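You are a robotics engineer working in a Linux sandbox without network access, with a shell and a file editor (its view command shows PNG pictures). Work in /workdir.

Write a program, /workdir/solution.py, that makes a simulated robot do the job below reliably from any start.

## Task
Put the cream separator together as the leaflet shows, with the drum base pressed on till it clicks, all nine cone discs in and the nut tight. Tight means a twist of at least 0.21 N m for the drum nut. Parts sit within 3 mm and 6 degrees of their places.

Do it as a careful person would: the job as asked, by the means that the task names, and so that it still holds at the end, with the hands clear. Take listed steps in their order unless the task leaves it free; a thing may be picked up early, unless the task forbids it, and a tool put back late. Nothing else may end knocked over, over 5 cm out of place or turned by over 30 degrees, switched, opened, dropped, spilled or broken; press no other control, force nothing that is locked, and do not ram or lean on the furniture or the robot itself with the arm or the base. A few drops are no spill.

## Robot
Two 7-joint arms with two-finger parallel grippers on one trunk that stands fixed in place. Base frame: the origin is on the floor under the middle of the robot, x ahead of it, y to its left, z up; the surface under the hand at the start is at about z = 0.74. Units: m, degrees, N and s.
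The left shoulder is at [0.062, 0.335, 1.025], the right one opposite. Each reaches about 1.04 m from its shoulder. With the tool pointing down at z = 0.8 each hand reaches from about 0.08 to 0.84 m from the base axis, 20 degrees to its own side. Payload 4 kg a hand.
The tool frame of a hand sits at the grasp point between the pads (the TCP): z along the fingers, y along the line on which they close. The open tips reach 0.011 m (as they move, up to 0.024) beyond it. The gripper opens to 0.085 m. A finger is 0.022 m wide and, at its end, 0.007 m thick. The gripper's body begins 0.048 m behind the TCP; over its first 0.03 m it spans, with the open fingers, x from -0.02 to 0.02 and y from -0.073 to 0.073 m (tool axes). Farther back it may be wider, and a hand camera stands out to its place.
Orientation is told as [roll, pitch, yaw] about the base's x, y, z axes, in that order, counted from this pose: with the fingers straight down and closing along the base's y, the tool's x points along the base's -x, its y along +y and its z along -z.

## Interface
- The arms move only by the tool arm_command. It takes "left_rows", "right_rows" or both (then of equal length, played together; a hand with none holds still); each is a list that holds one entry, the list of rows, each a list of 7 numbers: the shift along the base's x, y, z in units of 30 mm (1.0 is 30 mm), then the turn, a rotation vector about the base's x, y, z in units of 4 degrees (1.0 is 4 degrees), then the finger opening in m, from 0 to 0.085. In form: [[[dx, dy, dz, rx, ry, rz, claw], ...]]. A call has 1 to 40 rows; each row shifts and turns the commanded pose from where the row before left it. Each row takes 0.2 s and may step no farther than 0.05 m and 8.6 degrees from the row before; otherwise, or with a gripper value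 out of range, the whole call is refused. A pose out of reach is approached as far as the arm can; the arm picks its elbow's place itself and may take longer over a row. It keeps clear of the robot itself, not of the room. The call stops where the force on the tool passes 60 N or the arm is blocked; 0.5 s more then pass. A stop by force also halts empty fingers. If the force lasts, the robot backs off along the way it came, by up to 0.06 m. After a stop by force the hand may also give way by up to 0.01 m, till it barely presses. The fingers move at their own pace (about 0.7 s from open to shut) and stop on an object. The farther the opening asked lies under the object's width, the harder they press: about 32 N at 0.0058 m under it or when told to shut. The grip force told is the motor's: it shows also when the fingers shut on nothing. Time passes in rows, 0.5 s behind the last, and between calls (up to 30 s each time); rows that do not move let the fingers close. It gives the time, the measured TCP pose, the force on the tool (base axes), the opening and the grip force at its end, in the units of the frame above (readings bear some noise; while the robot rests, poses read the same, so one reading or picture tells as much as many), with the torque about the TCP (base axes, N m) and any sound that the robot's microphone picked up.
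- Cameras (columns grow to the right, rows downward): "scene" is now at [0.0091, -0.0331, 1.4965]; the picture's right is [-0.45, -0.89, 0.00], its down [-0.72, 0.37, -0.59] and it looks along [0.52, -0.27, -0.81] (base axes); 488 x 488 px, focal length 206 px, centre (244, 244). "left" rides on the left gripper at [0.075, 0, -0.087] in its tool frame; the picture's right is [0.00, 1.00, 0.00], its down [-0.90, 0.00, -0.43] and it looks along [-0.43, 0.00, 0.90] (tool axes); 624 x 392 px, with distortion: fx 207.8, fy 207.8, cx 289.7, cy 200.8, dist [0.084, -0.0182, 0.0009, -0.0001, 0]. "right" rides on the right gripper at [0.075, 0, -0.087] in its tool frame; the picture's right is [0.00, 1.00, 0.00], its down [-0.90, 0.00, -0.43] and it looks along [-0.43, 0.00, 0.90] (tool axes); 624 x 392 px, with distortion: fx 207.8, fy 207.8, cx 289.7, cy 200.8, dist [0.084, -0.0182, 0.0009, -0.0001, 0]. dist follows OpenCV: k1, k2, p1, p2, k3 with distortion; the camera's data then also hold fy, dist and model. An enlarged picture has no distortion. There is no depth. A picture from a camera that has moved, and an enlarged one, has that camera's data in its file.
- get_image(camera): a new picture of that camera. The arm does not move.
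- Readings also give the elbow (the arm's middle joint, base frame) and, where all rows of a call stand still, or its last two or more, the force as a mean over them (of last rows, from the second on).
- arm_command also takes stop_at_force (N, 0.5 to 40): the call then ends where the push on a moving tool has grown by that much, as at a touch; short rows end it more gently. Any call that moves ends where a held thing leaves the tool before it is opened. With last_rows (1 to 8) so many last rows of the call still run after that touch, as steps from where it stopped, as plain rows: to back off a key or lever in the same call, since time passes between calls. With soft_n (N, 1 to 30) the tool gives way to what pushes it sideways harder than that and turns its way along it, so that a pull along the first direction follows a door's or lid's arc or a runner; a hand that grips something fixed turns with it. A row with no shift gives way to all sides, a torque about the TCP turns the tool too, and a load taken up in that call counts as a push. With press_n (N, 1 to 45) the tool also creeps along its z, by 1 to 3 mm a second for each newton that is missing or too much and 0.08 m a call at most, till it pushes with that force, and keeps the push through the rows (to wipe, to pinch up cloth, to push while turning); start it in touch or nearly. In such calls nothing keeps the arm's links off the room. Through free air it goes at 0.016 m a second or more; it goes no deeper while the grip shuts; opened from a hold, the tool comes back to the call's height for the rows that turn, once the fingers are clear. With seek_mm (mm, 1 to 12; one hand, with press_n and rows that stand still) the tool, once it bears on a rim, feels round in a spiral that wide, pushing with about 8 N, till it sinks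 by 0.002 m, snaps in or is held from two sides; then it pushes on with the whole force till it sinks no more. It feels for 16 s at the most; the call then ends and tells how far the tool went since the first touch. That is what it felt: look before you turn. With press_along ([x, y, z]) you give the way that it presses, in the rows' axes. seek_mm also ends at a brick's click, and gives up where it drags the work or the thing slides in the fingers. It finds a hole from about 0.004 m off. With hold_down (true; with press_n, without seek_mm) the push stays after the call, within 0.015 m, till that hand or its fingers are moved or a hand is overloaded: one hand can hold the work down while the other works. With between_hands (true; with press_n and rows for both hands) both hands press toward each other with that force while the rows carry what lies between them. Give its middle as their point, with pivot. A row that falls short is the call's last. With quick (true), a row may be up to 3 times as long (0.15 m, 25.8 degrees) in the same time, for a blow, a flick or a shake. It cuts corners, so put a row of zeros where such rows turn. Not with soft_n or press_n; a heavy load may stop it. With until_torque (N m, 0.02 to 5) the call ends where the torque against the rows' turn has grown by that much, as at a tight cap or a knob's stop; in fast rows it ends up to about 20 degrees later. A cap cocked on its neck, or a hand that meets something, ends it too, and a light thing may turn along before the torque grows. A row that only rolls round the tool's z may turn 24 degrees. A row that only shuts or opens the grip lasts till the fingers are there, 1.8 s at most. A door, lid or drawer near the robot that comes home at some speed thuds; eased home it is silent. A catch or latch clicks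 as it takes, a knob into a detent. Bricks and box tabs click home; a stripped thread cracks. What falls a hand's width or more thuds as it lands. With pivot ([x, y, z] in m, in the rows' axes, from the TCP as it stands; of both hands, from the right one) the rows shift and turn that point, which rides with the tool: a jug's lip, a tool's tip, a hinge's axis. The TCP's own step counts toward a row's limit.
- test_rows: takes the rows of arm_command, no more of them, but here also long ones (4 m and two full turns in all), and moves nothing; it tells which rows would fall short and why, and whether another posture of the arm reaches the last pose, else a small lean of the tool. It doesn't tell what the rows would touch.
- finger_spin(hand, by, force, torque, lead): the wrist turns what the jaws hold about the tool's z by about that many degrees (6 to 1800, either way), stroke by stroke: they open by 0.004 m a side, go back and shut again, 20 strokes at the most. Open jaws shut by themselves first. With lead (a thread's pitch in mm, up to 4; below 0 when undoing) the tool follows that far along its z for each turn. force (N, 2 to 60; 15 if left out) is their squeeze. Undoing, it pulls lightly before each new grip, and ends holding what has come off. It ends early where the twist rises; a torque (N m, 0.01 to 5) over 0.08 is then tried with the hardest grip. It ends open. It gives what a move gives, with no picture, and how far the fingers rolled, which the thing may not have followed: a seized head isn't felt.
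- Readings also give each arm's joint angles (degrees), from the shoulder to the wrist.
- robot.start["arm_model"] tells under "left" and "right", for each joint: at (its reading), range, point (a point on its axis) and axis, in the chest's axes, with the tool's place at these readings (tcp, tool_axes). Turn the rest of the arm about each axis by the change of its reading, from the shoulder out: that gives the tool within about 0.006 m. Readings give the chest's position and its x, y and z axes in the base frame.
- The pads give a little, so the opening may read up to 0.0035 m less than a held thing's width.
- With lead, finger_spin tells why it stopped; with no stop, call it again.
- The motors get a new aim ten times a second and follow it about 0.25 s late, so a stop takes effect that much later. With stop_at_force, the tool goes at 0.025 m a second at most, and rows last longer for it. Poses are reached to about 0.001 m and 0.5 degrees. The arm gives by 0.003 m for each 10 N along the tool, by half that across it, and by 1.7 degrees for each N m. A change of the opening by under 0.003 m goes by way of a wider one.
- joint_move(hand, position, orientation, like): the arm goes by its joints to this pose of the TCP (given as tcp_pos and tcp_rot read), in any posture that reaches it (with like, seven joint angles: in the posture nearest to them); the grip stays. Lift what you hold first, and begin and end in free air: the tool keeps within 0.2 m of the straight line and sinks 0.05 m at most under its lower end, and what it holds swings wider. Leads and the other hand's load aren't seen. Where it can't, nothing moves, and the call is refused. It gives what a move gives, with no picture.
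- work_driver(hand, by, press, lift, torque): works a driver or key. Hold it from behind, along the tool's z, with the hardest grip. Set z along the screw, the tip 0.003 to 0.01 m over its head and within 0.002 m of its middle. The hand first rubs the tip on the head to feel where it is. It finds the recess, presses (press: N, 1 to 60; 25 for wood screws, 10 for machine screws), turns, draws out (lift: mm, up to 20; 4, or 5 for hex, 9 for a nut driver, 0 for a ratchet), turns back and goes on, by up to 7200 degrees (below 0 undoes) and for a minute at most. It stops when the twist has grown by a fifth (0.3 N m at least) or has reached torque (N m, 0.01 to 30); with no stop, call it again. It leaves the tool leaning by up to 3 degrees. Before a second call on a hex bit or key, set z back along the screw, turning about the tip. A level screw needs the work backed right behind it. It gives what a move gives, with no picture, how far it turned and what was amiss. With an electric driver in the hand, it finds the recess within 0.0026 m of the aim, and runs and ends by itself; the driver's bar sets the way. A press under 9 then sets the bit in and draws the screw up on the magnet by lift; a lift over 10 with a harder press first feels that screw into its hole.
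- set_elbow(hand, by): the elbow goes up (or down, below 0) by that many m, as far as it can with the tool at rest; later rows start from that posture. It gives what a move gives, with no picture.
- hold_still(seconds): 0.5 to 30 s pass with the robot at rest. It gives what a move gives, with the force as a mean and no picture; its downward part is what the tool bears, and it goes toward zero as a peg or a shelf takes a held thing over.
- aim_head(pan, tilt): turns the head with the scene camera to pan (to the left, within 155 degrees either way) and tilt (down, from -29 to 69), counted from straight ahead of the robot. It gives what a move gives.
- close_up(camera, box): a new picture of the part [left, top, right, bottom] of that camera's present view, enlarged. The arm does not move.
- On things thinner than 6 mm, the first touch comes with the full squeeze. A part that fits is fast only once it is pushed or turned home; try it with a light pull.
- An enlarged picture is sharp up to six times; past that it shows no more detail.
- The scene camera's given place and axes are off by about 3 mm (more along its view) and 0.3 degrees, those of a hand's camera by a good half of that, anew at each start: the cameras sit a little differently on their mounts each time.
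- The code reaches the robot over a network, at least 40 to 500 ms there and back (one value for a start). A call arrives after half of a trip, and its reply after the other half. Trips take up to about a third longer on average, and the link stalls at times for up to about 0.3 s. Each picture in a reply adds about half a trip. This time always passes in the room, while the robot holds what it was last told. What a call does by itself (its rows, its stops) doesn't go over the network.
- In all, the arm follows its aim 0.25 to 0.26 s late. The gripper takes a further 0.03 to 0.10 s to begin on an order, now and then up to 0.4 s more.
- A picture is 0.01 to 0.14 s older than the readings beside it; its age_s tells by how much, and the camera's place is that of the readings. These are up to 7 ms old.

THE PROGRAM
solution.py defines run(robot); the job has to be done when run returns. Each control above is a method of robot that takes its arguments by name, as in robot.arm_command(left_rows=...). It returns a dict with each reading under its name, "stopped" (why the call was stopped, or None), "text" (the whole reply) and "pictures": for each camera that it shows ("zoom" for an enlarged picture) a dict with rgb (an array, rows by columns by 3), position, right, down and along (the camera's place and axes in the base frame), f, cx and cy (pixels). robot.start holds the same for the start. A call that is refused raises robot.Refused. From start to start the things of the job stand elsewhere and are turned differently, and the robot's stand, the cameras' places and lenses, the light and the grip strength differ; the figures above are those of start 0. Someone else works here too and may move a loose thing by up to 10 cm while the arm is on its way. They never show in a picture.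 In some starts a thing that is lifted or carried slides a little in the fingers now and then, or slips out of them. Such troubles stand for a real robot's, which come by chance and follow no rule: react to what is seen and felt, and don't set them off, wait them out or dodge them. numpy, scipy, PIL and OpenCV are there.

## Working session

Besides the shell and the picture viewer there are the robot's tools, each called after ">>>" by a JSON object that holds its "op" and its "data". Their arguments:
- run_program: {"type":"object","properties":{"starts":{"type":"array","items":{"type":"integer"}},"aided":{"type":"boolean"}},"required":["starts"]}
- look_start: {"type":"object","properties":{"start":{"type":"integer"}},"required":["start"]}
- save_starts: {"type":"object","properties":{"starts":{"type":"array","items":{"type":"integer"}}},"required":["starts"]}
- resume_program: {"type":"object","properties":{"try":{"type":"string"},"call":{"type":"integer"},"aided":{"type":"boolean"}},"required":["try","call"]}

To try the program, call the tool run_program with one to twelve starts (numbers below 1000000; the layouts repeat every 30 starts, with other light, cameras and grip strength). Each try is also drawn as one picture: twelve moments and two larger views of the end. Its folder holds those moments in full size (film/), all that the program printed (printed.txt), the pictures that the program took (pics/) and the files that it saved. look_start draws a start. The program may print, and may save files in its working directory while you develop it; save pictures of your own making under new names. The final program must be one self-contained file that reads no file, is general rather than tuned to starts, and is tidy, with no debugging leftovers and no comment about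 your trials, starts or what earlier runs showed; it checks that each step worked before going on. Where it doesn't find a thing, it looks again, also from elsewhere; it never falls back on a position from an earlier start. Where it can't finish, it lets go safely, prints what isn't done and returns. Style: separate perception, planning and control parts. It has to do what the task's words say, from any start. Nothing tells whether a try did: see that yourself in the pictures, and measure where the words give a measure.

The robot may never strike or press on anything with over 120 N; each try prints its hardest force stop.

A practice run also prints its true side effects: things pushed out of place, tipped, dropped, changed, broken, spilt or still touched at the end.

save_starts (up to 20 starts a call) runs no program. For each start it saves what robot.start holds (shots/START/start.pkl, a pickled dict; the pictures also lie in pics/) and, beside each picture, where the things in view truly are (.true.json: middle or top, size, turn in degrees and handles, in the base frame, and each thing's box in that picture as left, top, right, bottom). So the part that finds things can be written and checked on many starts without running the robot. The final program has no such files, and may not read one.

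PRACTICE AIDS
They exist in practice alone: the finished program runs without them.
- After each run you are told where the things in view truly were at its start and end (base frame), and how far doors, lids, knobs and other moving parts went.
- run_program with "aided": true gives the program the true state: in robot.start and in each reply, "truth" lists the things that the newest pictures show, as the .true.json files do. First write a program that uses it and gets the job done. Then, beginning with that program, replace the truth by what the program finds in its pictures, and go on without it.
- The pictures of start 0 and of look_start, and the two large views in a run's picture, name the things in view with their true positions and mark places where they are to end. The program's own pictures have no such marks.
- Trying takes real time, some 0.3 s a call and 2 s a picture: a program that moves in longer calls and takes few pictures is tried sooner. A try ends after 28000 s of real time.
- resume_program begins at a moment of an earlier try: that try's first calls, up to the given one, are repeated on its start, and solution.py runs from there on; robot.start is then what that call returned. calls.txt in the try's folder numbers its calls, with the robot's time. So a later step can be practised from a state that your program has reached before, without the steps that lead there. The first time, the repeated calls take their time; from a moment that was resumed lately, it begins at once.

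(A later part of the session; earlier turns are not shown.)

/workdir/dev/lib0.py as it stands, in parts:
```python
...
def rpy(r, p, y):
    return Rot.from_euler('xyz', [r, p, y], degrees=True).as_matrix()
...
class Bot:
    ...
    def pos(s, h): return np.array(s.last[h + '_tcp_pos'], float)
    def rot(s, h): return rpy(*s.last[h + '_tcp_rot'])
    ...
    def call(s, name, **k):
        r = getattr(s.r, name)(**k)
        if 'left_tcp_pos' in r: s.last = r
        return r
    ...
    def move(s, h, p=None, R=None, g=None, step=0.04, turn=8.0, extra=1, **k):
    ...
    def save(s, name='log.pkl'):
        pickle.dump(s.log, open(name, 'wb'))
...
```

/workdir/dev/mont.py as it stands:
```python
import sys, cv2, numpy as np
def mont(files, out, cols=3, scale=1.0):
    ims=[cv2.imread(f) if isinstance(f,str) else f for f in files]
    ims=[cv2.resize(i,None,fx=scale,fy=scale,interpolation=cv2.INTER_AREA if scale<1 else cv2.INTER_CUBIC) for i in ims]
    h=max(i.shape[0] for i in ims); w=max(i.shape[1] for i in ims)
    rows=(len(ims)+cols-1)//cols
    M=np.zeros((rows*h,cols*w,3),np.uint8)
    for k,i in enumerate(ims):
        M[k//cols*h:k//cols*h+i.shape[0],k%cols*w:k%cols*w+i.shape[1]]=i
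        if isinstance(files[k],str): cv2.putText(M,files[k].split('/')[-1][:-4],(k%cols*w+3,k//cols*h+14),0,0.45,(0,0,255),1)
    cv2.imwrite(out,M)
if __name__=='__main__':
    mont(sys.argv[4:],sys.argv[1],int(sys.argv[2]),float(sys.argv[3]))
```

View /workdir/v/a.png

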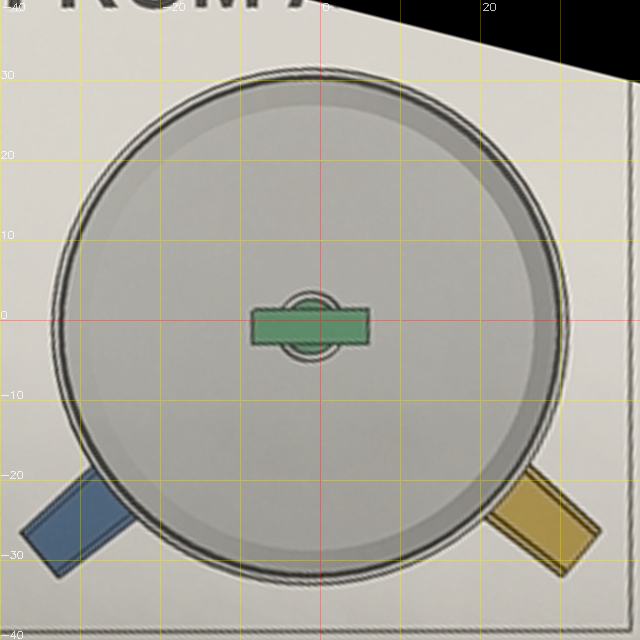

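```bash
cd /workdir; cat > dev/e1.py <<'EOF'
def run(robot):
    t0 = time.time()
    b = Bot(robot)
    Q = []
    def note(h):
        Q.append((h, b.pos(h), b.rot(h), b.last[h + '_joint angles'], b.last[h + '_elbow'])); print(h, b.pos(h), b.last[h + '_tcp_rot'], b.last[h + '_joint angles'])
    def shot(h):
        z = dict(b.call('close_up', camera=h, box=[120, 0, 470, 220])['pictures']['zoom']); z['tag'] = 'survey'; z['hand'] = h; z['tcp'] = b.pos(h); z['R'] = b.rot(h); b.log.append(z); note(h)
    b.move('left', [0.50, 0.22, 1.16], rpy(0, 0, 90), extra=2); shot('left')
    b.move('left', [0.40, 0.55, 1.16], rpy(0, 0, 90), extra=0); note('left')
    for y in (0.02, -0.30, -0.62):
        b.move('right', [0.52, y, 1.16], rpy(0, 0, -90), extra=2); shot('right')
    b.move('right', [0.30, -0.75, 1.16], rpy(0, 0, -90), extra=0); note('right')
    b.call('aim_head', pan=-13, tilt=38)
    z = dict(b.call('close_up', camera='scene', box=[164, 164, 324, 324])['pictures']['zoom']); z['tag'] = 'leaflet'; z['hand'] = 'scene'; b.log.append(z)
    b.log.append(dict(tag='meta', Q=Q, start={k: v for k, v in robot.start.items()}))
    b.save()
    print('wall', time.time() - t0)
EOF
cat dev/lib0.py dev/e1.py > solution.py
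```

```text
(no output)
```

>>> {"op": "run_program", "data": {"starts": [0,2,3,4,5,6,7,8,9,10,11,12], "aided": true}}

```text
start 0: the program ran to its end; ended at 25 s after 12 calls; force stops 0; side effects: none; picture: runs/007_start0/film.png
truly, at the start (base frame, m): separator base middle [0.488, -0.28, 0.794], turned -85.0 degrees; sealing ring middle [0.364, 0.125, 0.759], turned -90.0 degrees; cone disc middle [0.449, 0.125, 0.771], turned -90.0 degrees; cone disc middle [0.449, 0.037, 0.771], turned -90.0 degrees; cone disc middle [0.449, -0.051, 0.771], turned -90.0 degrees; cone disc middle [0.535, 0.125, 0.771], turned -90.0 degrees; cone disc middle [0.535, 0.037, 0.771], turned -90.0 degrees; cone disc middle [0.535, -0.051, 0.771], turned -90.0 degrees; cone disc middle [0.62, 0.125, 0.771], turned -90.0 degrees; cone disc middle [0.62, 0.037, 0.771], turned -90.0 degrees; cone disc middle [0.62, -0.051, 0.771], turned -90.0 degrees; top disc middle [0.62, -0.139, 0.779], turned -90.0 degrees; drum hood middle [0.332, -0.049, 0.785], turned 63.0 degrees; milk spout middle [0.398, -0.47, 0.764], turned -5.0 degrees; cream spout middle [0.382, -0.66, 0.764], turned -5.0 degrees; float chamber middle [0.668, -0.692, 0.765], turned 74.0 degrees
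truly, at the end (base frame, m): separator base middle [0.488, -0.28, 0.794], turned -85.0 degrees; sealing ring middle [0.364, 0.125, 0.759], turned -90.0 degrees; cone disc middle [0.449, 0.125, 0.771], turned -90.0 degrees; cone disc middle [0.449, 0.037, 0.771], turned -90.0 degrees; cone disc middle [0.449, -0.051, 0.771], turned -90.0 degrees; cone disc middle [0.535, 0.125, 0.771], turned -90.0 degrees; cone disc middle [0.535, 0.037, 0.771], turned -90.0 degrees; cone disc middle [0.535, -0.051, 0.771], turned -90.0 degrees; cone disc middle [0.62, 0.125, 0.771], turned -90.0 degrees; cone disc middle [0.62, 0.037, 0.771], turned -90.0 degrees; cone disc middle [0.62, -0.051, 0.771], turned -90.0 degrees; top disc middle [0.62, -0.139, 0.779], turned -90.0 degrees; drum hood middle [0.332, -0.049, 0.785], turned 63.0 degrees; milk spout middle [0.398, -0.47, 0.764], turned -5.0 degrees; cream spout middle [0.382, -0.66, 0.764], turned -5.0 degrees; float chamber middle [0.668, -0.692, 0.765], turned 74.0 degrees
left [0.4998 0.2206 1.1599] [-0.2, 0.1, 90.1] [14.7, 19.6, 1.5, 61.6, -0.5, 98.6, 76.6]
left [0.3983 0.5492 1.1605] [-0.2, 0.3, 90.0] [-22.5, 12.3, 14.7, 71.8, -3.5, 96.3, 126.6]
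right [0.5199 0.019  1.1588] [0.1, 0.3, -90.1] [36.9, 44.9, -0.8, 17.5, 0.5, 117.3, 52.7]
right [ 0.5198 -0.3003  1.1614] [-0.1, -0.1, -90.1] [3.7, 21.1, 0.1, 59.1, 0.1, 99.9, 86.4]
right [ 0.5204 -0.619   1.1593] [-0.1, -0.2, -90.1] [-29.9, 35.8, 6.7, 35.1, -3.9, 109.2, 124.0]
right [ 0.3036 -0.7502  1.1572] [-0.1, -0.2, -90.0] [-54.5, 24.7, 10.3, 54.4, -4.2, 101.0, 153.1]
wall 19.646413564682007

start 2: the program ran to its end; ended at 25 s after 12 calls; force stops 0; side effects: none; picture: runs/007_start2/film.png
truly, at the start (base frame, m): separator base middle [0.405, -0.282, 0.794], turned -88.0 degrees; sealing ring middle [0.274, 0.162, 0.759], turned -93.0 degrees; cone disc middle [0.359, 0.158, 0.771], turned -93.0 degrees; cone disc middle [0.354, 0.07, 0.771], turned -93.0 degrees; cone disc middle [0.35, -0.018, 0.771], turned -93.0 degrees; cone disc middle [0.444, 0.153, 0.771], turned -93.0 degrees; cone disc middle [0.44, 0.065, 0.771], turned -93.0 degrees; cone disc middle [0.435, -0.022, 0.771], turned -93.0 degrees; cone disc middle [0.53, 0.149, 0.771], turned -93.0 degrees; cone disc middle [0.525, 0.061, 0.771], turned -93.0 degrees; cone disc middle [0.52, -0.027, 0.771], turned -93.0 degrees; top disc middle [0.515, -0.115, 0.779], turned -93.0 degrees; drum hood middle [0.253, 0.067, 0.785], turned 38.0 degrees; milk spout middle [0.274, -0.501, 0.764], turned 3.0 degrees; cream spout middle [0.286, -0.714, 0.764], turned -57.0 degrees; float chamber middle [0.566, -0.646, 0.766], turned 8.0 degrees
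truly, at the end (base frame, m): separator base middle [0.405, -0.282, 0.794], turned -88.0 degrees; sealing ring middle [0.274, 0.162, 0.759], turned -93.0 degrees; cone disc middle [0.359, 0.158, 0.771], turned -93.0 degrees; cone disc middle [0.354, 0.07, 0.771], turned -93.0 degrees; cone disc middle [0.35, -0.018, 0.771], turned -93.0 degrees; cone disc middle [0.444, 0.153, 0.771], turned -93.0 degrees; cone disc middle [0.44, 0.065, 0.771], turned -93.0 degrees; cone disc middle [0.435, -0.022, 0.771], turned -93.0 degrees; cone disc middle [0.53, 0.149, 0.771], turned -93.0 degrees; cone disc middle [0.525, 0.061, 0.771], turned -93.0 degrees; cone disc middle [0.52, -0.027, 0.771], turned -93.0 degrees; top disc middle [0.515, -0.115, 0.779], turned -93.0 degrees; drum hood middle [0.253, 0.067, 0.785], turned 38.0 degrees; milk spout middle [0.274, -0.501, 0.764], turned 3.0 degrees; cream spout middle [0.286, -0.714, 0.764], turned -57.0 degrees; float chamber middle [0.566, -0.646, 0.766], turned 8.0 degrees
left [0.5003 0.2199 1.1583] [0.2, 0.0, 90.2] [11.3, 20.2, -4.1, 61.0, 1.4, 99.0, 74.8]
left [0.4008 0.5502 1.1586] [-0.1, 0.1, 90.1] [-26.2, 12.6, 9.4, 71.5, -2.2, 96.1, 125.1]
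right [0.5186 0.0191 1.1594] [0.0, 0.1, -90.0] [35.1, 45.6, -13.3, 16.7, 10.7, 117.9, 50.5]
right [ 0.5213 -0.2987  1.1586] [0.0, 0.1, -90.1] [-4.2, 21.9, -13.6, 59.1, 5.0, 99.5, 82.3]
right [ 0.5228 -0.6158  1.1593] [0.1, 0.1, -90.1] [-34.5, 36.3, -7.9, 34.7, 4.9, 109.2, 119.6]
right [ 0.3005 -0.7489  1.1621] [0.2, 0.1, -90.0] [-63.8, 24.9, -6.4, 53.4, 2.5, 101.9, 148.5]
wall 18.588757276535034

start 3: the program ran to its end; ended at 28 s after 12 calls; force stops 0; side effects: none; picture: runs/007_start3/film.png
truly, at the start (base frame, m): separator base middle [0.608, -0.281, 0.794], turned -90.0 degrees; sealing ring middle [0.462, 0.133, 0.759], turned -89.0 degrees; cone disc middle [0.548, 0.134, 0.771], turned -89.0 degrees; cone disc middle [0.549, 0.046, 0.771], turned -89.0 degrees; cone disc middle [0.55, -0.042, 0.771], turned -89.0 degrees; cone disc middle [0.633, 0.135, 0.771], turned -89.0 degrees; cone disc middle [0.634, 0.047, 0.771], turned -89.0 degrees; cone disc middle [0.635, -0.041, 0.771], turned -89.0 degrees; cone disc middle [0.718, 0.136, 0.771], turned -89.0 degrees; cone disc middle [0.719, 0.048, 0.771], turned -89.0 degrees; cone disc middle [0.72, -0.04, 0.771], turned -89.0 degrees; top disc middle [0.722, -0.128, 0.779], turned -89.0 degrees; drum hood middle [0.456, -0.077, 0.785], turned -69.0 degrees; milk spout middle [0.491, -0.474, 0.764], turned -10.0 degrees; cream spout middle [0.538, -0.803, 0.76], turned 84.0 degrees; float chamber middle [0.729, -0.689, 0.766], turned -40.0 degrees
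truly, at the end (base frame, m): separator base middle [0.608, -0.281, 0.794], turned -90.0 degrees; sealing ring middle [0.462, 0.133, 0.759], turned -89.0 degrees; cone disc middle [0.548, 0.134, 0.771], turned -89.0 degrees; cone disc middle [0.549, 0.046, 0.771], turned -89.0 degrees; cone disc middle [0.55, -0.042, 0.771], turned -89.0 degrees; cone disc middle [0.633, 0.135, 0.771], turned -89.0 degrees; cone disc middle [0.634, 0.047, 0.771], turned -89.0 degrees; cone disc middle [0.635, -0.041, 0.771], turned -89.0 degrees; cone disc middle [0.718, 0.136, 0.771], turned -89.0 degrees; cone disc middle [0.719, 0.048, 0.771], turned -89.0 degrees; cone disc middle [0.72, -0.04, 0.771], turned -89.0 degrees; top disc middle [0.722, -0.128, 0.779], turned -89.0 degrees; drum hood middle [0.456, -0.077, 0.785], turned -69.0 degrees; milk spout middle [0.491, -0.474, 0.764], turned -10.0 degrees; cream spout middle [0.538, -0.803, 0.76], turned 84.0 degrees; float chamber middle [0.729, -0.689, 0.766], turned -40.0 degrees
left [0.4998 0.219  1.16  ] [-0.1, 0.2, 89.9] [1.5, 21.2, -20.9, 60.8, 7.4, 99.1, 70.2]
left [0.4033 0.5469 1.1582] [-0.1, 0.1, 89.9] [-37.8, 13.1, -7.1, 71.1, 1.5, 95.9, 121.1]
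right [0.5195 0.0197 1.1593] [0.1, 0.2, -89.9] [37.0, 45.1, -0.4, 17.0, 0.2, 117.6, 52.9]
right [ 0.5202 -0.2967  1.1598] [0.2, 0.3, -89.9] [4.1, 20.9, 0.4, 59.7, -0.4, 99.3, 86.3]
right [ 0.521  -0.6209  1.1601] [0.2, 0.2, -89.9] [-30.3, 36.1, 7.0, 34.3, -4.7, 109.7, 124.5]
right [ 0.2985 -0.749   1.1577] [0.3, 0.2, -90.0] [-56.2, 24.3, 8.5, 55.0, -3.9, 101.0, 153.2]
wall 21.76746892929077

start 4: the program ran to its end; ended at 28 s after 12 calls; force stops 0; side effects: none; picture: runs/007_start4/film.png
truly, at the start (base frame, m): separator base middle [0.552, -0.232, 0.794], turned -90.0 degrees; sealing ring middle [0.414, 0.175, 0.759], turned -90.0 degrees; cone disc middle [0.499, 0.175, 0.771], turned -90.0 degrees; cone disc middle [0.499, 0.087, 0.771], turned -90.0 degrees; cone disc middle [0.499, -0.001, 0.771], turned -90.0 degrees; cone disc middle [0.585, 0.175, 0.771], turned -90.0 degrees; cone disc middle [0.585, 0.087, 0.771], turned -90.0 degrees; cone disc middle [0.585, -0.001, 0.771], turned -90.0 degrees; cone disc middle [0.67, 0.175, 0.771], turned -90.0 degrees; cone disc middle [0.67, 0.087, 0.771], turned -90.0 degrees; cone disc middle [0.67, -0.001, 0.771], turned -90.0 degrees; top disc middle [0.67, -0.089, 0.779], turned -90.0 degrees; drum hood middle [0.539, 0.296, 0.777], turned -31.0 degrees; milk spout middle [0.453, -0.425, 0.764], turned 179.0 degrees; cream spout middle [0.498, -0.597, 0.764], turned -93.0 degrees; float chamber middle [0.7, -0.619, 0.766], turned -37.0 degrees
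truly, at the end (base frame, m): separator base middle [0.552, -0.232, 0.794], turned -90.0 degrees; sealing ring middle [0.414, 0.175, 0.759], turned -90.0 degrees; cone disc middle [0.499, 0.175, 0.771], turned -90.0 degrees; cone disc middle [0.499, 0.087, 0.771], turned -90.0 degrees; cone disc middle [0.499, -0.001, 0.771], turned -90.0 degrees; cone disc middle [0.585, 0.175, 0.771], turned -90.0 degrees; cone disc middle [0.585, 0.087, 0.771], turned -90.0 degrees; cone disc middle [0.585, -0.001, 0.771], turned -90.0 degrees; cone disc middle [0.67, 0.175, 0.771], turned -90.0 degrees; cone disc middle [0.67, 0.087, 0.771], turned -90.0 degrees; cone disc middle [0.67, -0.001, 0.771], turned -90.0 degrees; top disc middle [0.67, -0.089, 0.779], turned -90.0 degrees; drum hood middle [0.539, 0.296, 0.777], turned -31.0 degrees; milk spout middle [0.453, -0.425, 0.764], turned 179.0 degrees; cream spout middle [0.498, -0.597, 0.764], turned -93.0 degrees; float chamber middle [0.7, -0.619, 0.766], turned -37.0 degrees
left [0.5005 0.2194 1.1595] [-0.2, 0.0, 90.0] [-2.5, 22.1, -28.2, 60.7, 10.4, 99.3, 67.8]
left [0.4011 0.5499 1.16  ] [-0.2, 0.0, 89.9] [-43.9, 13.5, -15.0, 70.7, 3.4, 96.2, 119.8]
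right [0.519  0.0205 1.1591] [0.1, 0.5, -89.8] [36.8, 45.0, -1.6, 17.4, 0.9, 117.3, 52.6]
right [ 0.5196 -0.3002  1.1601] [0.0, 0.0, -89.8] [4.5, 20.9, 1.7, 59.6, -0.6, 99.4, 87.1]
right [ 0.5196 -0.6201  1.16  ] [0.0, 0.0, -89.8] [-30.5, 35.8, 5.8, 35.0, -3.6, 109.3, 124.2]
right [ 0.2997 -0.7502  1.1602] [0.2, 0.1, -89.8] [-55.3, 24.6, 10.0, 54.2, -4.4, 101.6, 153.8]
wall 19.974761724472046

start 5: the program ran to its end; ended at 20 s after 12 calls; force stops 0; side effects: none; picture: runs/007_start5/film.png
truly, at the start (base frame, m): separator base middle [0.52, -0.232, 0.794], turned -91.0 degrees; sealing ring middle [0.388, 0.199, 0.759], turned -90.0 degrees; cone disc middle [0.474, 0.199, 0.771], turned -90.0 degrees; cone disc middle [0.474, 0.111, 0.771], turned -90.0 degrees; cone disc middle [0.474, 0.023, 0.771], turned -90.0 degrees; cone disc middle [0.559, 0.2, 0.771], turned -90.0 degrees; cone disc middle [0.559, 0.112, 0.771], turned -90.0 degrees; cone disc middle [0.56, 0.024, 0.771], turned -90.0 degrees; cone disc middle [0.644, 0.2, 0.771], turned -90.0 degrees; cone disc middle [0.645, 0.112, 0.771], turned -90.0 degrees; cone disc middle [0.645, 0.024, 0.771], turned -90.0 degrees; top disc middle [0.645, -0.064, 0.779], turned -90.0 degrees; drum hood middle [0.352, 0.046, 0.785], turned -157.0 degrees; milk spout middle [0.396, -0.433, 0.764], turned -162.0 degrees; cream spout middle [0.491, -0.757, 0.756], turned -93.0 degrees; float chamber middle [0.434, -0.605, 0.766], turned -14.0 degrees
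truly, at the end (base frame, m): separator base middle [0.52, -0.232, 0.794], turned -91.0 degrees; sealing ring middle [0.388, 0.199, 0.759], turned -90.0 degrees; cone disc middle [0.474, 0.199, 0.771], turned -90.0 degrees; cone disc middle [0.474, 0.111, 0.771], turned -90.0 degrees; cone disc middle [0.474, 0.023, 0.771], turned -90.0 degrees; cone disc middle [0.559, 0.2, 0.771], turned -90.0 degrees; cone disc middle [0.559, 0.112, 0.771], turned -90.0 degrees; cone disc middle [0.56, 0.024, 0.771], turned -90.0 degrees; cone disc middle [0.644, 0.2, 0.771], turned -90.0 degrees; cone disc middle [0.645, 0.112, 0.771], turned -90.0 degrees; cone disc middle [0.645, 0.024, 0.771], turned -90.0 degrees; top disc middle [0.645, -0.064, 0.779], turned -90.0 degrees; drum hood middle [0.352, 0.046, 0.785], turned -157.0 degrees; milk spout middle [0.396, -0.433, 0.764], turned -162.0 degrees; cream spout middle [0.491, -0.757, 0.756], turned -93.0 degrees; float chamber middle [0.434, -0.605, 0.766], turned -14.0 degrees
left [0.5003 0.2204 1.1609] [0.0, -0.1, 90.0] [-3.6, 22.5, -30.3, 60.1, 11.4, 100.0, 67.2]
left [0.4002 0.5508 1.1618] [-0.1, 0.1, 89.9] [-45.8, 13.7, -17.3, 70.2, 3.9, 96.6, 119.5]
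right [0.5186 0.0183 1.1593] [0.1, 0.0, -90.1] [34.9, 45.4, -13.8, 17.2, 11.1, 117.6, 50.4]
right [ 0.5202 -0.3032  1.1589] [0.1, 0.0, -90.1] [-4.9, 21.7, -13.9, 59.4, 5.1, 99.3, 82.8]
right [ 0.5194 -0.6204  1.1592] [0.1, 0.0, -90.1] [-35.2, 36.1, -8.1, 35.0, 4.9, 109.0, 120.1]
right [ 0.2986 -0.7508  1.1596] [0.3, 0.1, -90.0] [-64.2, 24.9, -6.5, 53.9, 2.5, 101.3, 148.7]
wall 16.080901861190796

start 6: the program ran to its end; ended at 23 s after 12 calls; force stops 0; side effects: none; picture: runs/007_start6/film.png
truly, at the start (base frame, m): separator base middle [0.598, -0.127, 0.794], turned -88.0 degrees; sealing ring middle [0.474, 0.287, 0.759], turned -89.0 degrees; cone disc middle [0.56, 0.289, 0.771], turned -89.0 degrees; cone disc middle [0.562, 0.201, 0.771], turned -89.0 degrees; cone disc middle [0.564, 0.113, 0.771], turned -89.0 degrees; cone disc middle [0.645, 0.291, 0.771], turned -89.0 degrees; cone disc middle [0.647, 0.203, 0.771], turned -89.0 degrees; cone disc middle [0.649, 0.116, 0.771], turned -89.0 degrees; cone disc middle [0.73, 0.294, 0.771], turned -89.0 degrees; cone disc middle [0.732, 0.206, 0.771], turned -89.0 degrees; cone disc middle [0.734, 0.118, 0.771], turned -89.0 degrees; top disc middle [0.737, 0.03, 0.779], turned -89.0 degrees; drum hood middle [0.456, -0.094, 0.777], turned -160.0 degrees; milk spout middle [0.495, -0.327, 0.764], turned -7.0 degrees; cream spout middle [0.418, -0.563, 0.763], turned -169.0 degrees; float chamber middle [0.65, -0.5, 0.766], turned -14.0 degrees
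truly, at the end (base frame, m): separator base middle [0.598, -0.127, 0.794], turned -88.0 degrees; sealing ring middle [0.474, 0.287, 0.759], turned -89.0 degrees; cone disc middle [0.56, 0.289, 0.771], turned -89.0 degrees; cone disc middle [0.562, 0.201, 0.771], turned -89.0 degrees; cone disc middle [0.564, 0.113, 0.771], turned -89.0 degrees; cone disc middle [0.645, 0.291, 0.771], turned -89.0 degrees; cone disc middle [0.647, 0.203, 0.771], turned -89.0 degrees; cone disc middle [0.649, 0.116, 0.771], turned -89.0 degrees; cone disc middle [0.73, 0.294, 0.771], turned -89.0 degrees; cone disc middle [0.732, 0.206, 0.771], turned -89.0 degrees; cone disc middle [0.734, 0.118, 0.771], turned -89.0 degrees; top disc middle [0.737, 0.03, 0.779], turned -89.0 degrees; drum hood middle [0.456, -0.094, 0.777], turned -160.0 degrees; milk spout middle [0.495, -0.327, 0.764], turned -7.0 degrees; cream spout middle [0.418, -0.563, 0.763], turned -169.0 degrees; float chamber middle [0.65, -0.5, 0.766], turned -14.0 degrees
left [0.5    0.219  1.1597] [0.2, 0.0, 89.9] [10.6, 20.3, -5.6, 60.7, 1.9, 99.3, 74.5]
left [0.4005 0.5502 1.1595] [0.2, 0.1, 89.9] [-27.4, 12.8, 7.7, 71.1, -1.7, 96.5, 124.9]
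right [0.5198 0.0186 1.1599] [0.4, 0.4, -89.9] [36.9, 44.4, -0.5, 18.4, 0.3, 116.7, 53.0]
right [ 0.5205 -0.3005  1.1616] [-0.2, 0.1, -89.9] [3.6, 21.3, 0.3, 58.8, -0.2, 100.1, 86.7]
right [ 0.52   -0.6223  1.1599] [-0.2, 0.0, -89.9] [-30.4, 36.3, 6.6, 34.1, -4.1, 109.9, 124.5]
right [ 0.2999 -0.7512  1.1603] [0.0, 0.1, -89.9] [-55.1, 24.9, 10.3, 53.7, -4.4, 101.9, 153.7]
wall 17.936939477920532

start 7: the program ran to its end; ended at 21 s after 12 calls; force stops 0; side effects: none; picture: runs/007_start7/film.png
truly, at the start (base frame, m): separator base middle [0.502, -0.224, 0.794], turned -90.0 degrees; sealing ring middle [0.364, 0.175, 0.759], turned -90.0 degrees; cone disc middle [0.449, 0.175, 0.771], turned -90.0 degrees; cone disc middle [0.449, 0.087, 0.771], turned -90.0 degrees; cone disc middle [0.449, -0.001, 0.771], turned -90.0 degrees; cone disc middle [0.535, 0.175, 0.771], turned -90.0 degrees; cone disc middle [0.535, 0.087, 0.771], turned -90.0 degrees; cone disc middle [0.535, -0.001, 0.771], turned -90.0 degrees; cone disc middle [0.62, 0.175, 0.771], turned -90.0 degrees; cone disc middle [0.62, 0.087, 0.771], turned -90.0 degrees; cone disc middle [0.62, -0.001, 0.771], turned -90.0 degrees; top disc middle [0.62, -0.089, 0.779], turned -90.0 degrees; drum hood middle [0.346, 0.033, 0.785], turned -166.0 degrees; milk spout middle [0.384, -0.423, 0.764], turned 3.0 degrees; cream spout middle [0.399, -0.682, 0.764], turned -68.0 degrees; float chamber middle [0.704, -0.573, 0.763], turned 125.0 degrees
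truly, at the end (base frame, m): separator base middle [0.502, -0.224, 0.794], turned -90.0 degrees; sealing ring middle [0.364, 0.175, 0.759], turned -90.0 degrees; cone disc middle [0.449, 0.175, 0.771], turned -90.0 degrees; cone disc middle [0.449, 0.087, 0.771], turned -90.0 degrees; cone disc middle [0.449, -0.001, 0.771], turned -90.0 degrees; cone disc middle [0.535, 0.175, 0.771], turned -90.0 degrees; cone disc middle [0.535, 0.087, 0.771], turned -90.0 degrees; cone disc middle [0.535, -0.001, 0.771], turned -90.0 degrees; cone disc middle [0.62, 0.175, 0.771], turned -90.0 degrees; cone disc middle [0.62, 0.087, 0.771], turned -90.0 degrees; cone disc middle [0.62, -0.001, 0.771], turned -90.0 degrees; top disc middle [0.62, -0.089, 0.779], turned -90.0 degrees; drum hood middle [0.346, 0.033, 0.785], turned -166.0 degrees; milk spout middle [0.384, -0.423, 0.764], turned 3.0 degrees; cream spout middle [0.399, -0.682, 0.764], turned -68.0 degrees; float chamber middle [0.704, -0.573, 0.763], turned 125.0 degrees
left [0.5003 0.2204 1.1599] [0.0, 0.1, 89.8] [2.9, 21.0, -18.4, 60.7, 6.4, 99.2, 71.2]
left [0.3988 0.549  1.1588] [0.1, 0.0, 90.1] [-36.4, 12.7, -4.5, 71.4, 1.0, 96.1, 122.0]
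right [0.5207 0.0198 1.1584] [0.0, 0.3, -89.9] [36.9, 45.5, -0.3, 16.5, -0.1, 117.9, 53.0]
right [ 0.5187 -0.3001  1.1604] [0.0, 0.4, -89.9] [3.7, 20.8, 0.6, 59.8, -0.6, 99.4, 86.9]
right [ 0.5207 -0.6202  1.1586] [-0.1, 0.2, -90.0] [-29.9, 36.1, 7.5, 34.7, -4.8, 109.5, 124.4]
right [ 0.3001 -0.7506  1.1597] [-0.1, 0.2, -90.0] [-55.8, 24.8, 8.9, 53.8, -3.8, 101.8, 153.2]
wall 18.198173999786377

start 8: the program ran to its end; ended at 22 s after 12 calls; force stops 0; side effects: none; picture: runs/007_start8/film.png
truly, at the start (base frame, m): separator base middle [0.582, -0.231, 0.794], turned -88.0 degrees; sealing ring middle [0.413, 0.191, 0.759], turned -90.0 degrees; cone disc middle [0.498, 0.192, 0.771], turned -90.0 degrees; cone disc middle [0.498, 0.104, 0.771], turned -90.0 degrees; cone disc middle [0.498, 0.016, 0.771], turned -90.0 degrees; cone disc middle [0.583, 0.192, 0.771], turned -90.0 degrees; cone disc middle [0.583, 0.104, 0.771], turned -90.0 degrees; cone disc middle [0.584, 0.016, 0.771], turned -90.0 degrees; cone disc middle [0.668, 0.192, 0.771], turned -90.0 degrees; cone disc middle [0.669, 0.104, 0.771], turned -90.0 degrees; cone disc middle [0.669, 0.016, 0.771], turned -90.0 degrees; top disc middle [0.669, -0.072, 0.779], turned -90.0 degrees; drum hood middle [0.405, 0.067, 0.785], turned 71.0 degrees; milk spout middle [0.446, -0.414, 0.764], turned 66.0 degrees; cream spout middle [0.52, -0.632, 0.764], turned 91.0 degrees; float chamber middle [0.684, -0.593, 0.766], turned 17.0 degrees
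truly, at the end (base frame, m): separator base middle [0.582, -0.231, 0.794], turned -88.0 degrees; sealing ring middle [0.413, 0.191, 0.759], turned -90.0 degrees; cone disc middle [0.498, 0.192, 0.771], turned -90.0 degrees; cone disc middle [0.498, 0.104, 0.771], turned -90.0 degrees; cone disc middle [0.498, 0.016, 0.771], turned -90.0 degrees; cone disc middle [0.583, 0.192, 0.771], turned -90.0 degrees; cone disc middle [0.583, 0.104, 0.771], turned -90.0 degrees; cone disc middle [0.584, 0.016, 0.771], turned -90.0 degrees; cone disc middle [0.668, 0.192, 0.771], turned -90.0 degrees; cone disc middle [0.669, 0.104, 0.771], turned -90.0 degrees; cone disc middle [0.669, 0.016, 0.771], turned -90.0 degrees; top disc middle [0.669, -0.072, 0.779], turned -90.0 degrees; drum hood middle [0.405, 0.067, 0.785], turned 71.0 degrees; milk spout middle [0.446, -0.414, 0.764], turned 66.0 degrees; cream spout middle [0.52, -0.632, 0.764], turned 91.0 degrees; float chamber middle [0.684, -0.593, 0.766], turned 17.0 degrees
left [0.5001 0.2201 1.1599] [0.0, 0.1, 90.2] [6.9, 20.5, -11.6, 60.8, 4.0, 99.1, 72.7]
left [0.3998 0.5485 1.1598] [0.0, 0.0, 90.1] [-31.3, 12.5, 2.2, 71.4, -0.5, 96.1, 123.3]
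right [0.5192 0.0188 1.1592] [0.2, 0.1, -90.0] [36.9, 45.1, -1.4, 17.1, 1.2, 117.6, 52.7]
right [ 0.5205 -0.3006  1.1599] [0.2, 0.1, -90.0] [4.6, 20.9, 2.0, 59.7, -0.8, 99.2, 87.2]
right [ 0.5207 -0.6215  1.1616] [0.2, 0.1, -90.0] [-30.6, 36.1, 6.1, 34.0, -4.0, 109.8, 124.2]
right [ 0.2998 -0.7503  1.1601] [0.4, 0.2, -89.9] [-55.2, 24.6, 10.4, 54.2, -4.8, 101.5, 153.8]
wall 17.389229774475098

start 9: the program ran to its end; ended at 21 s after 12 calls; force stops 0; side effects: none; picture: runs/007_start9/film.png
truly, at the start (base frame, m): separator base middle [0.559, -0.08, 0.794], turned -92.0 degrees; sealing ring middle [0.437, 0.324, 0.759], turned -91.0 degrees; cone disc middle [0.522, 0.323, 0.771], turned -91.0 degrees; cone disc middle [0.522, 0.235, 0.771], turned -91.0 degrees; cone disc middle [0.521, 0.147, 0.771], turned -91.0 degrees; cone disc middle [0.608, 0.323, 0.771], turned -91.0 degrees; cone disc middle [0.607, 0.235, 0.771], turned -91.0 degrees; cone disc middle [0.606, 0.147, 0.771], turned -91.0 degrees; cone disc middle [0.693, 0.322, 0.771], turned -91.0 degrees; cone disc middle [0.692, 0.234, 0.771], turned -91.0 degrees; cone disc middle [0.691, 0.146, 0.771], turned -91.0 degrees; top disc middle [0.691, 0.058, 0.779], turned -91.0 degrees; drum hood middle [0.434, 0.225, 0.785], turned 7.0 degrees; milk spout middle [0.474, -0.311, 0.764], turned 153.0 degrees; cream spout middle [0.399, -0.505, 0.766], turned 100.0 degrees; float chamber middle [0.709, -0.529, 0.765], turned -168.0 degrees
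truly, at the end (base frame, m): separator base middle [0.559, -0.08, 0.794], turned -92.0 degrees; sealing ring middle [0.437, 0.324, 0.759], turned -91.0 degrees; cone disc middle [0.522, 0.323, 0.771], turned -91.0 degrees; cone disc middle [0.522, 0.235, 0.771], turned -91.0 degrees; cone disc middle [0.521, 0.147, 0.771], turned -91.0 degrees; cone disc middle [0.608, 0.323, 0.771], turned -91.0 degrees; cone disc middle [0.607, 0.235, 0.771], turned -91.0 degrees; cone disc middle [0.606, 0.147, 0.771], turned -91.0 degrees; cone disc middle [0.693, 0.322, 0.771], turned -91.0 degrees; cone disc middle [0.692, 0.234, 0.771], turned -91.0 degrees; cone disc middle [0.691, 0.146, 0.771], turned -91.0 degrees; top disc middle [0.691, 0.058, 0.779], turned -91.0 degrees; drum hood middle [0.434, 0.225, 0.785], turned 7.0 degrees; milk spout middle [0.474, -0.311, 0.764], turned 153.0 degrees; cream spout middle [0.399, -0.505, 0.766], turned 100.0 degrees; float chamber middle [0.709, -0.529, 0.765], turned -168.0 degrees
left [0.5007 0.2196 1.1598] [-0.1, 0.1, 90.0] [-14.6, 27.5, -54.4, 60.0, 22.6, 102.0, 58.5]
left [0.399  0.5498 1.1603] [-0.2, 0.4, 90.0] [-70.1, 20.1, -56.7, 69.8, 16.4, 98.4, 107.6]
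right [0.519  0.019  1.1589] [0.2, 0.0, -90.0] [37.0, 45.0, -0.6, 17.3, 0.6, 117.6, 52.8]
right [ 0.5191 -0.3013  1.1601] [0.2, 0.0, -90.0] [3.5, 20.7, 0.3, 59.9, -0.1, 99.2, 86.7]
right [ 0.5195 -0.6214  1.1584] [0.2, 0.0, -90.0] [-30.2, 35.7, 7.0, 35.4, -4.4, 108.9, 124.5]
right [ 0.2999 -0.7497  1.1599] [0.2, 0.0, -90.0] [-56.0, 24.5, 8.5, 54.3, -3.7, 101.4, 153.0]
wall 17.50550103187561

start 10: the program ran to its end; ended at 20 s after 12 calls; force stops 0; side effects: none; picture: runs/007_start10/film.png
truly, at the start (base frame, m): separator base middle [0.564, -0.125, 0.794], turned -93.0 degrees; sealing ring middle [0.414, 0.275, 0.759], turned -90.0 degrees; cone disc middle [0.499, 0.275, 0.771], turned -90.0 degrees; cone disc middle [0.499, 0.187, 0.771], turned -90.0 degrees; cone disc middle [0.499, 0.099, 0.771], turned -90.0 degrees; cone disc middle [0.584, 0.275, 0.771], turned -90.0 degrees; cone disc middle [0.585, 0.187, 0.771], turned -90.0 degrees; cone disc middle [0.585, 0.099, 0.771], turned -90.0 degrees; cone disc middle [0.67, 0.275, 0.771], turned -90.0 degrees; cone disc middle [0.67, 0.187, 0.771], turned -90.0 degrees; cone disc middle [0.67, 0.099, 0.771], turned -90.0 degrees; top disc middle [0.67, 0.011, 0.779], turned -90.0 degrees; drum hood middle [0.414, 0.181, 0.785], turned 0.0 degrees; milk spout middle [0.385, -0.205, 0.762], turned 3.0 degrees; cream spout middle [0.405, -0.507, 0.764], turned 126.0 degrees; float chamber middle [0.686, -0.508, 0.766], turned 106.0 degrees
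truly, at the end (base frame, m): separator base middle [0.564, -0.125, 0.794], turned -93.0 degrees; sealing ring middle [0.414, 0.275, 0.759], turned -90.0 degrees; cone disc middle [0.499, 0.275, 0.771], turned -90.0 degrees; cone disc middle [0.499, 0.187, 0.771], turned -90.0 degrees; cone disc middle [0.499, 0.099, 0.771], turned -90.0 degrees; cone disc middle [0.584, 0.275, 0.771], turned -90.0 degrees; cone disc middle [0.585, 0.187, 0.771], turned -90.0 degrees; cone disc middle [0.585, 0.099, 0.771], turned -90.0 degrees; cone disc middle [0.67, 0.275, 0.771], turned -90.0 degrees; cone disc middle [0.67, 0.187, 0.771], turned -90.0 degrees; cone disc middle [0.67, 0.099, 0.771], turned -90.0 degrees; top disc middle [0.67, 0.011, 0.779], turned -90.0 degrees; drum hood middle [0.414, 0.181, 0.785], turned 0.0 degrees; milk spout middle [0.385, -0.205, 0.762], turned 3.0 degrees; cream spout middle [0.405, -0.507, 0.764], turned 126.0 degrees; float chamber middle [0.686, -0.508, 0.766], turned 106.0 degrees
left [0.4997 0.2206 1.1595] [-0.2, 0.0, 89.8] [-12.3, 25.6, -48.0, 60.4, 19.2, 101.0, 61.3]
left [0.4003 0.5499 1.1605] [-0.1, 0.0, 89.8] [-64.0, 17.5, -45.8, 69.9, 12.5, 97.4, 111.4]
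right [0.5185 0.0205 1.16  ] [0.4, -0.1, -89.7] [37.2, 45.2, -1.2, 16.8, 1.3, 117.8, 52.9]
right [ 0.5218 -0.3004  1.1611] [-0.1, 0.1, -90.2] [4.7, 21.4, 2.3, 58.6, -0.9, 100.1, 87.0]
right [ 0.5188 -0.6192  1.1573] [-0.1, 0.1, -90.2] [-30.3, 35.5, 6.2, 36.0, -3.8, 108.8, 123.9]
right [ 0.3035 -0.7492  1.1586] [0.0, 0.0, -90.1] [-54.6, 24.7, 10.3, 54.2, -4.4, 101.4, 153.1]
wall 17.96645450592041

start 11: the program ran to its end; ended at 21 s after 12 calls; force stops 0; side effects: none; picture: runs/007_start11/film.png
truly, at the start (base frame, m): separator base middle [0.569, -0.285, 0.794], turned -97.0 degrees; sealing ring middle [0.431, 0.126, 0.759], turned -92.0 degrees; cone disc middle [0.516, 0.124, 0.771], turned -92.0 degrees; cone disc middle [0.513, 0.036, 0.771], turned -92.0 degrees; cone disc middle [0.511, -0.052, 0.771], turned -92.0 degrees; cone disc middle [0.602, 0.121, 0.771], turned -92.0 degrees; cone disc middle [0.599, 0.033, 0.771], turned -92.0 degrees; cone disc middle [0.596, -0.055, 0.771], turned -92.0 degrees; cone disc middle [0.687, 0.118, 0.771], turned -92.0 degrees; cone disc middle [0.684, 0.03, 0.771], turned -92.0 degrees; cone disc middle [0.681, -0.058, 0.771], turned -92.0 degrees; top disc middle [0.678, -0.146, 0.779], turned -92.0 degrees; drum hood middle [0.546, -0.142, 0.785], turned -161.0 degrees; milk spout middle [0.432, -0.459, 0.764], turned 0.0 degrees; cream spout middle [0.458, -0.691, 0.764], turned -12.0 degrees; float chamber middle [0.707, -0.632, 0.766], turned 21.0 degrees
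truly, at the end (base frame, m): separator base middle [0.569, -0.285, 0.794], turned -97.0 degrees; sealing ring middle [0.431, 0.126, 0.759], turned -92.0 degrees; cone disc middle [0.516, 0.124, 0.771], turned -92.0 degrees; cone disc middle [0.513, 0.036, 0.771], turned -92.0 degrees; cone disc middle [0.511, -0.052, 0.771], turned -92.0 degrees; cone disc middle [0.602, 0.121, 0.771], turned -92.0 degrees; cone disc middle [0.599, 0.033, 0.771], turned -92.0 degrees; cone disc middle [0.596, -0.055, 0.771], turned -92.0 degrees; cone disc middle [0.687, 0.118, 0.771], turned -92.0 degrees; cone disc middle [0.684, 0.03, 0.771], turned -92.0 degrees; cone disc middle [0.681, -0.058, 0.771], turned -92.0 degrees; top disc middle [0.678, -0.146, 0.779], turned -92.0 degrees; drum hood middle [0.546, -0.142, 0.785], turned -161.0 degrees; milk spout middle [0.432, -0.459, 0.764], turned 0.0 degrees; cream spout middle [0.458, -0.691, 0.764], turned -12.0 degrees; float chamber middle [0.707, -0.632, 0.766], turned 21.0 degrees
left [0.5011 0.22   1.1595] [0.0, -0.1, 89.9] [1.6, 21.5, -21.0, 60.4, 7.8, 99.4, 70.1]
left [0.4004 0.5515 1.1599] [0.0, -0.2, 89.9] [-38.4, 13.1, -7.2, 70.8, 1.8, 96.2, 121.6]
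right [0.5193 0.0198 1.1578] [0.0, 0.0, -90.0] [36.4, 45.6, -5.0, 16.4, 4.0, 118.0, 52.0]
right [ 0.5202 -0.2996  1.1622] [0.0, 0.1, -90.0] [4.2, 21.1, 1.1, 58.9, -0.5, 100.0, 86.8]
right [ 0.5195 -0.6205  1.1583] [0.0, 0.1, -90.0] [-30.7, 35.8, 5.3, 35.3, -3.3, 109.0, 124.0]
right [ 0.2998 -0.7494  1.1593] [0.2, 0.1, -89.9] [-55.4, 24.5, 9.6, 54.5, -4.3, 101.4, 153.5]
wall 17.185216665267944

start 12: the program ran to its end; ended at 22 s after 12 calls; force stops 0; side effects: none; picture: runs/007_start12/film.png
truly, at the start (base frame, m): separator base middle [0.414, -0.177, 0.794], turned 6.0 degrees; sealing ring middle [0.364, 0.225, 0.759], turned -90.0 degrees; cone disc middle [0.449, 0.225, 0.771], turned -90.0 degrees; cone disc middle [0.449, 0.137, 0.771], turned -90.0 degrees; cone disc middle [0.449, 0.049, 0.771], turned -90.0 degrees; cone disc middle [0.535, 0.225, 0.771], turned -90.0 degrees; cone disc middle [0.535, 0.137, 0.771], turned -90.0 degrees; cone disc middle [0.535, 0.049, 0.771], turned -90.0 degrees; cone disc middle [0.62, 0.225, 0.771], turned -90.0 degrees; cone disc middle [0.62, 0.137, 0.771], turned -90.0 degrees; cone disc middle [0.62, 0.049, 0.771], turned -90.0 degrees; top disc middle [0.62, -0.039, 0.779], turned -90.0 degrees; drum hood middle [0.344, 0.076, 0.785], turned 140.0 degrees; milk spout middle [0.381, -0.39, 0.764], turned -3.0 degrees; cream spout middle [0.351, -0.597, 0.764], turned 72.0 degrees; float chamber middle [0.655, -0.631, 0.765], turned -122.0 degrees
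truly, at the end (base frame, m): separator base middle [0.414, -0.177, 0.794], turned 6.0 degrees; sealing ring middle [0.364, 0.225, 0.759], turned -90.0 degrees; cone disc middle [0.449, 0.225, 0.771], turned -90.0 degrees; cone disc middle [0.449, 0.137, 0.771], turned -90.0 degrees; cone disc middle [0.449, 0.049, 0.771], turned -90.0 degrees; cone disc middle [0.535, 0.225, 0.771], turned -90.0 degrees; cone disc middle [0.535, 0.137, 0.771], turned -90.0 degrees; cone disc middle [0.535, 0.049, 0.771], turned -90.0 degrees; cone disc middle [0.62, 0.225, 0.771], turned -90.0 degrees; cone disc middle [0.62, 0.137, 0.771], turned -90.0 degrees; cone disc middle [0.62, 0.049, 0.771], turned -90.0 degrees; top disc middle [0.62, -0.039, 0.779], turned -90.0 degrees; drum hood middle [0.344, 0.076, 0.785], turned 140.0 degrees; milk spout middle [0.381, -0.39, 0.764], turned -3.0 degrees; cream spout middle [0.351, -0.597, 0.764], turned 72.0 degrees; float chamber middle [0.655, -0.631, 0.765], turned -122.0 degrees
left [0.4995 0.2198 1.1599] [0.0, -0.1, 90.0] [9.6, 20.1, -7.2, 61.1, 2.6, 98.9, 74.0]
left [0.4007 0.5522 1.1605] [-0.1, 0.0, 90.0] [-28.5, 12.8, 6.7, 70.9, -1.5, 96.4, 124.8]
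right [0.5196 0.0167 1.1607] [0.3, 0.1, -90.1] [36.8, 44.7, -0.7, 17.5, 0.7, 117.5, 52.9]
right [ 0.5163 -0.3018  1.1618] [0.3, 0.0, -90.1] [3.5, 20.3, 0.3, 60.3, -0.1, 99.2, 86.6]
right [ 0.5211 -0.6202  1.1603] [0.0, -0.1, -90.0] [-30.0, 36.0, 7.1, 34.5, -4.3, 109.6, 124.2]
right [ 0.2998 -0.7518  1.1585] [0.2, 0.0, -90.0] [-54.8, 24.7, 11.1, 54.3, -4.9, 101.3, 153.9]
wall 18.846351146697998
```

```bash
cd /workdir; ls runs; tail -qn1 runs/0*/printed.txt | grep wall
```

```text
002_start1
003_start1
004_start1
005_start1
006_start1
007_start0
007_start10
007_start11
007_start12
007_start2
007_start3
007_start4
007_start5
007_start6
007_start7
007_start8
007_start9
wall 19.646413564682007
wall 17.96645450592041
wall 17.185216665267944
wall 18.846351146697998
wall 18.588757276535034
wall 21.76746892929077
wall 19.974761724472046
wall 16.080901861190796
wall 17.936939477920532
wall 18.198173999786377
wall 17.389229774475098
wall 17.50550103187561
```

```bash
cd /workdir; python3 - <<'EOF'
import pickle, sys, numpy as np, cv2, glob
sys.path.insert(0,'dev')
from mont import mont
A=[];B=[]
for s in (0,2,3,4,5,6,7,8,9,10,11,12):
    L=pickle.load(open(f'runs/007_start{s}/log.pkl','rb'))
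    A.append(L[4]['rgb'][100:400,80:430,::-1])
    if s in (7,): B+= [z['rgb'][...,::-1] for z in L[:4]]
mont(A,'v/a.png',4,1.0); mont(B,'v/b.png',2,1)
EOF
```

```text
(no output)
```

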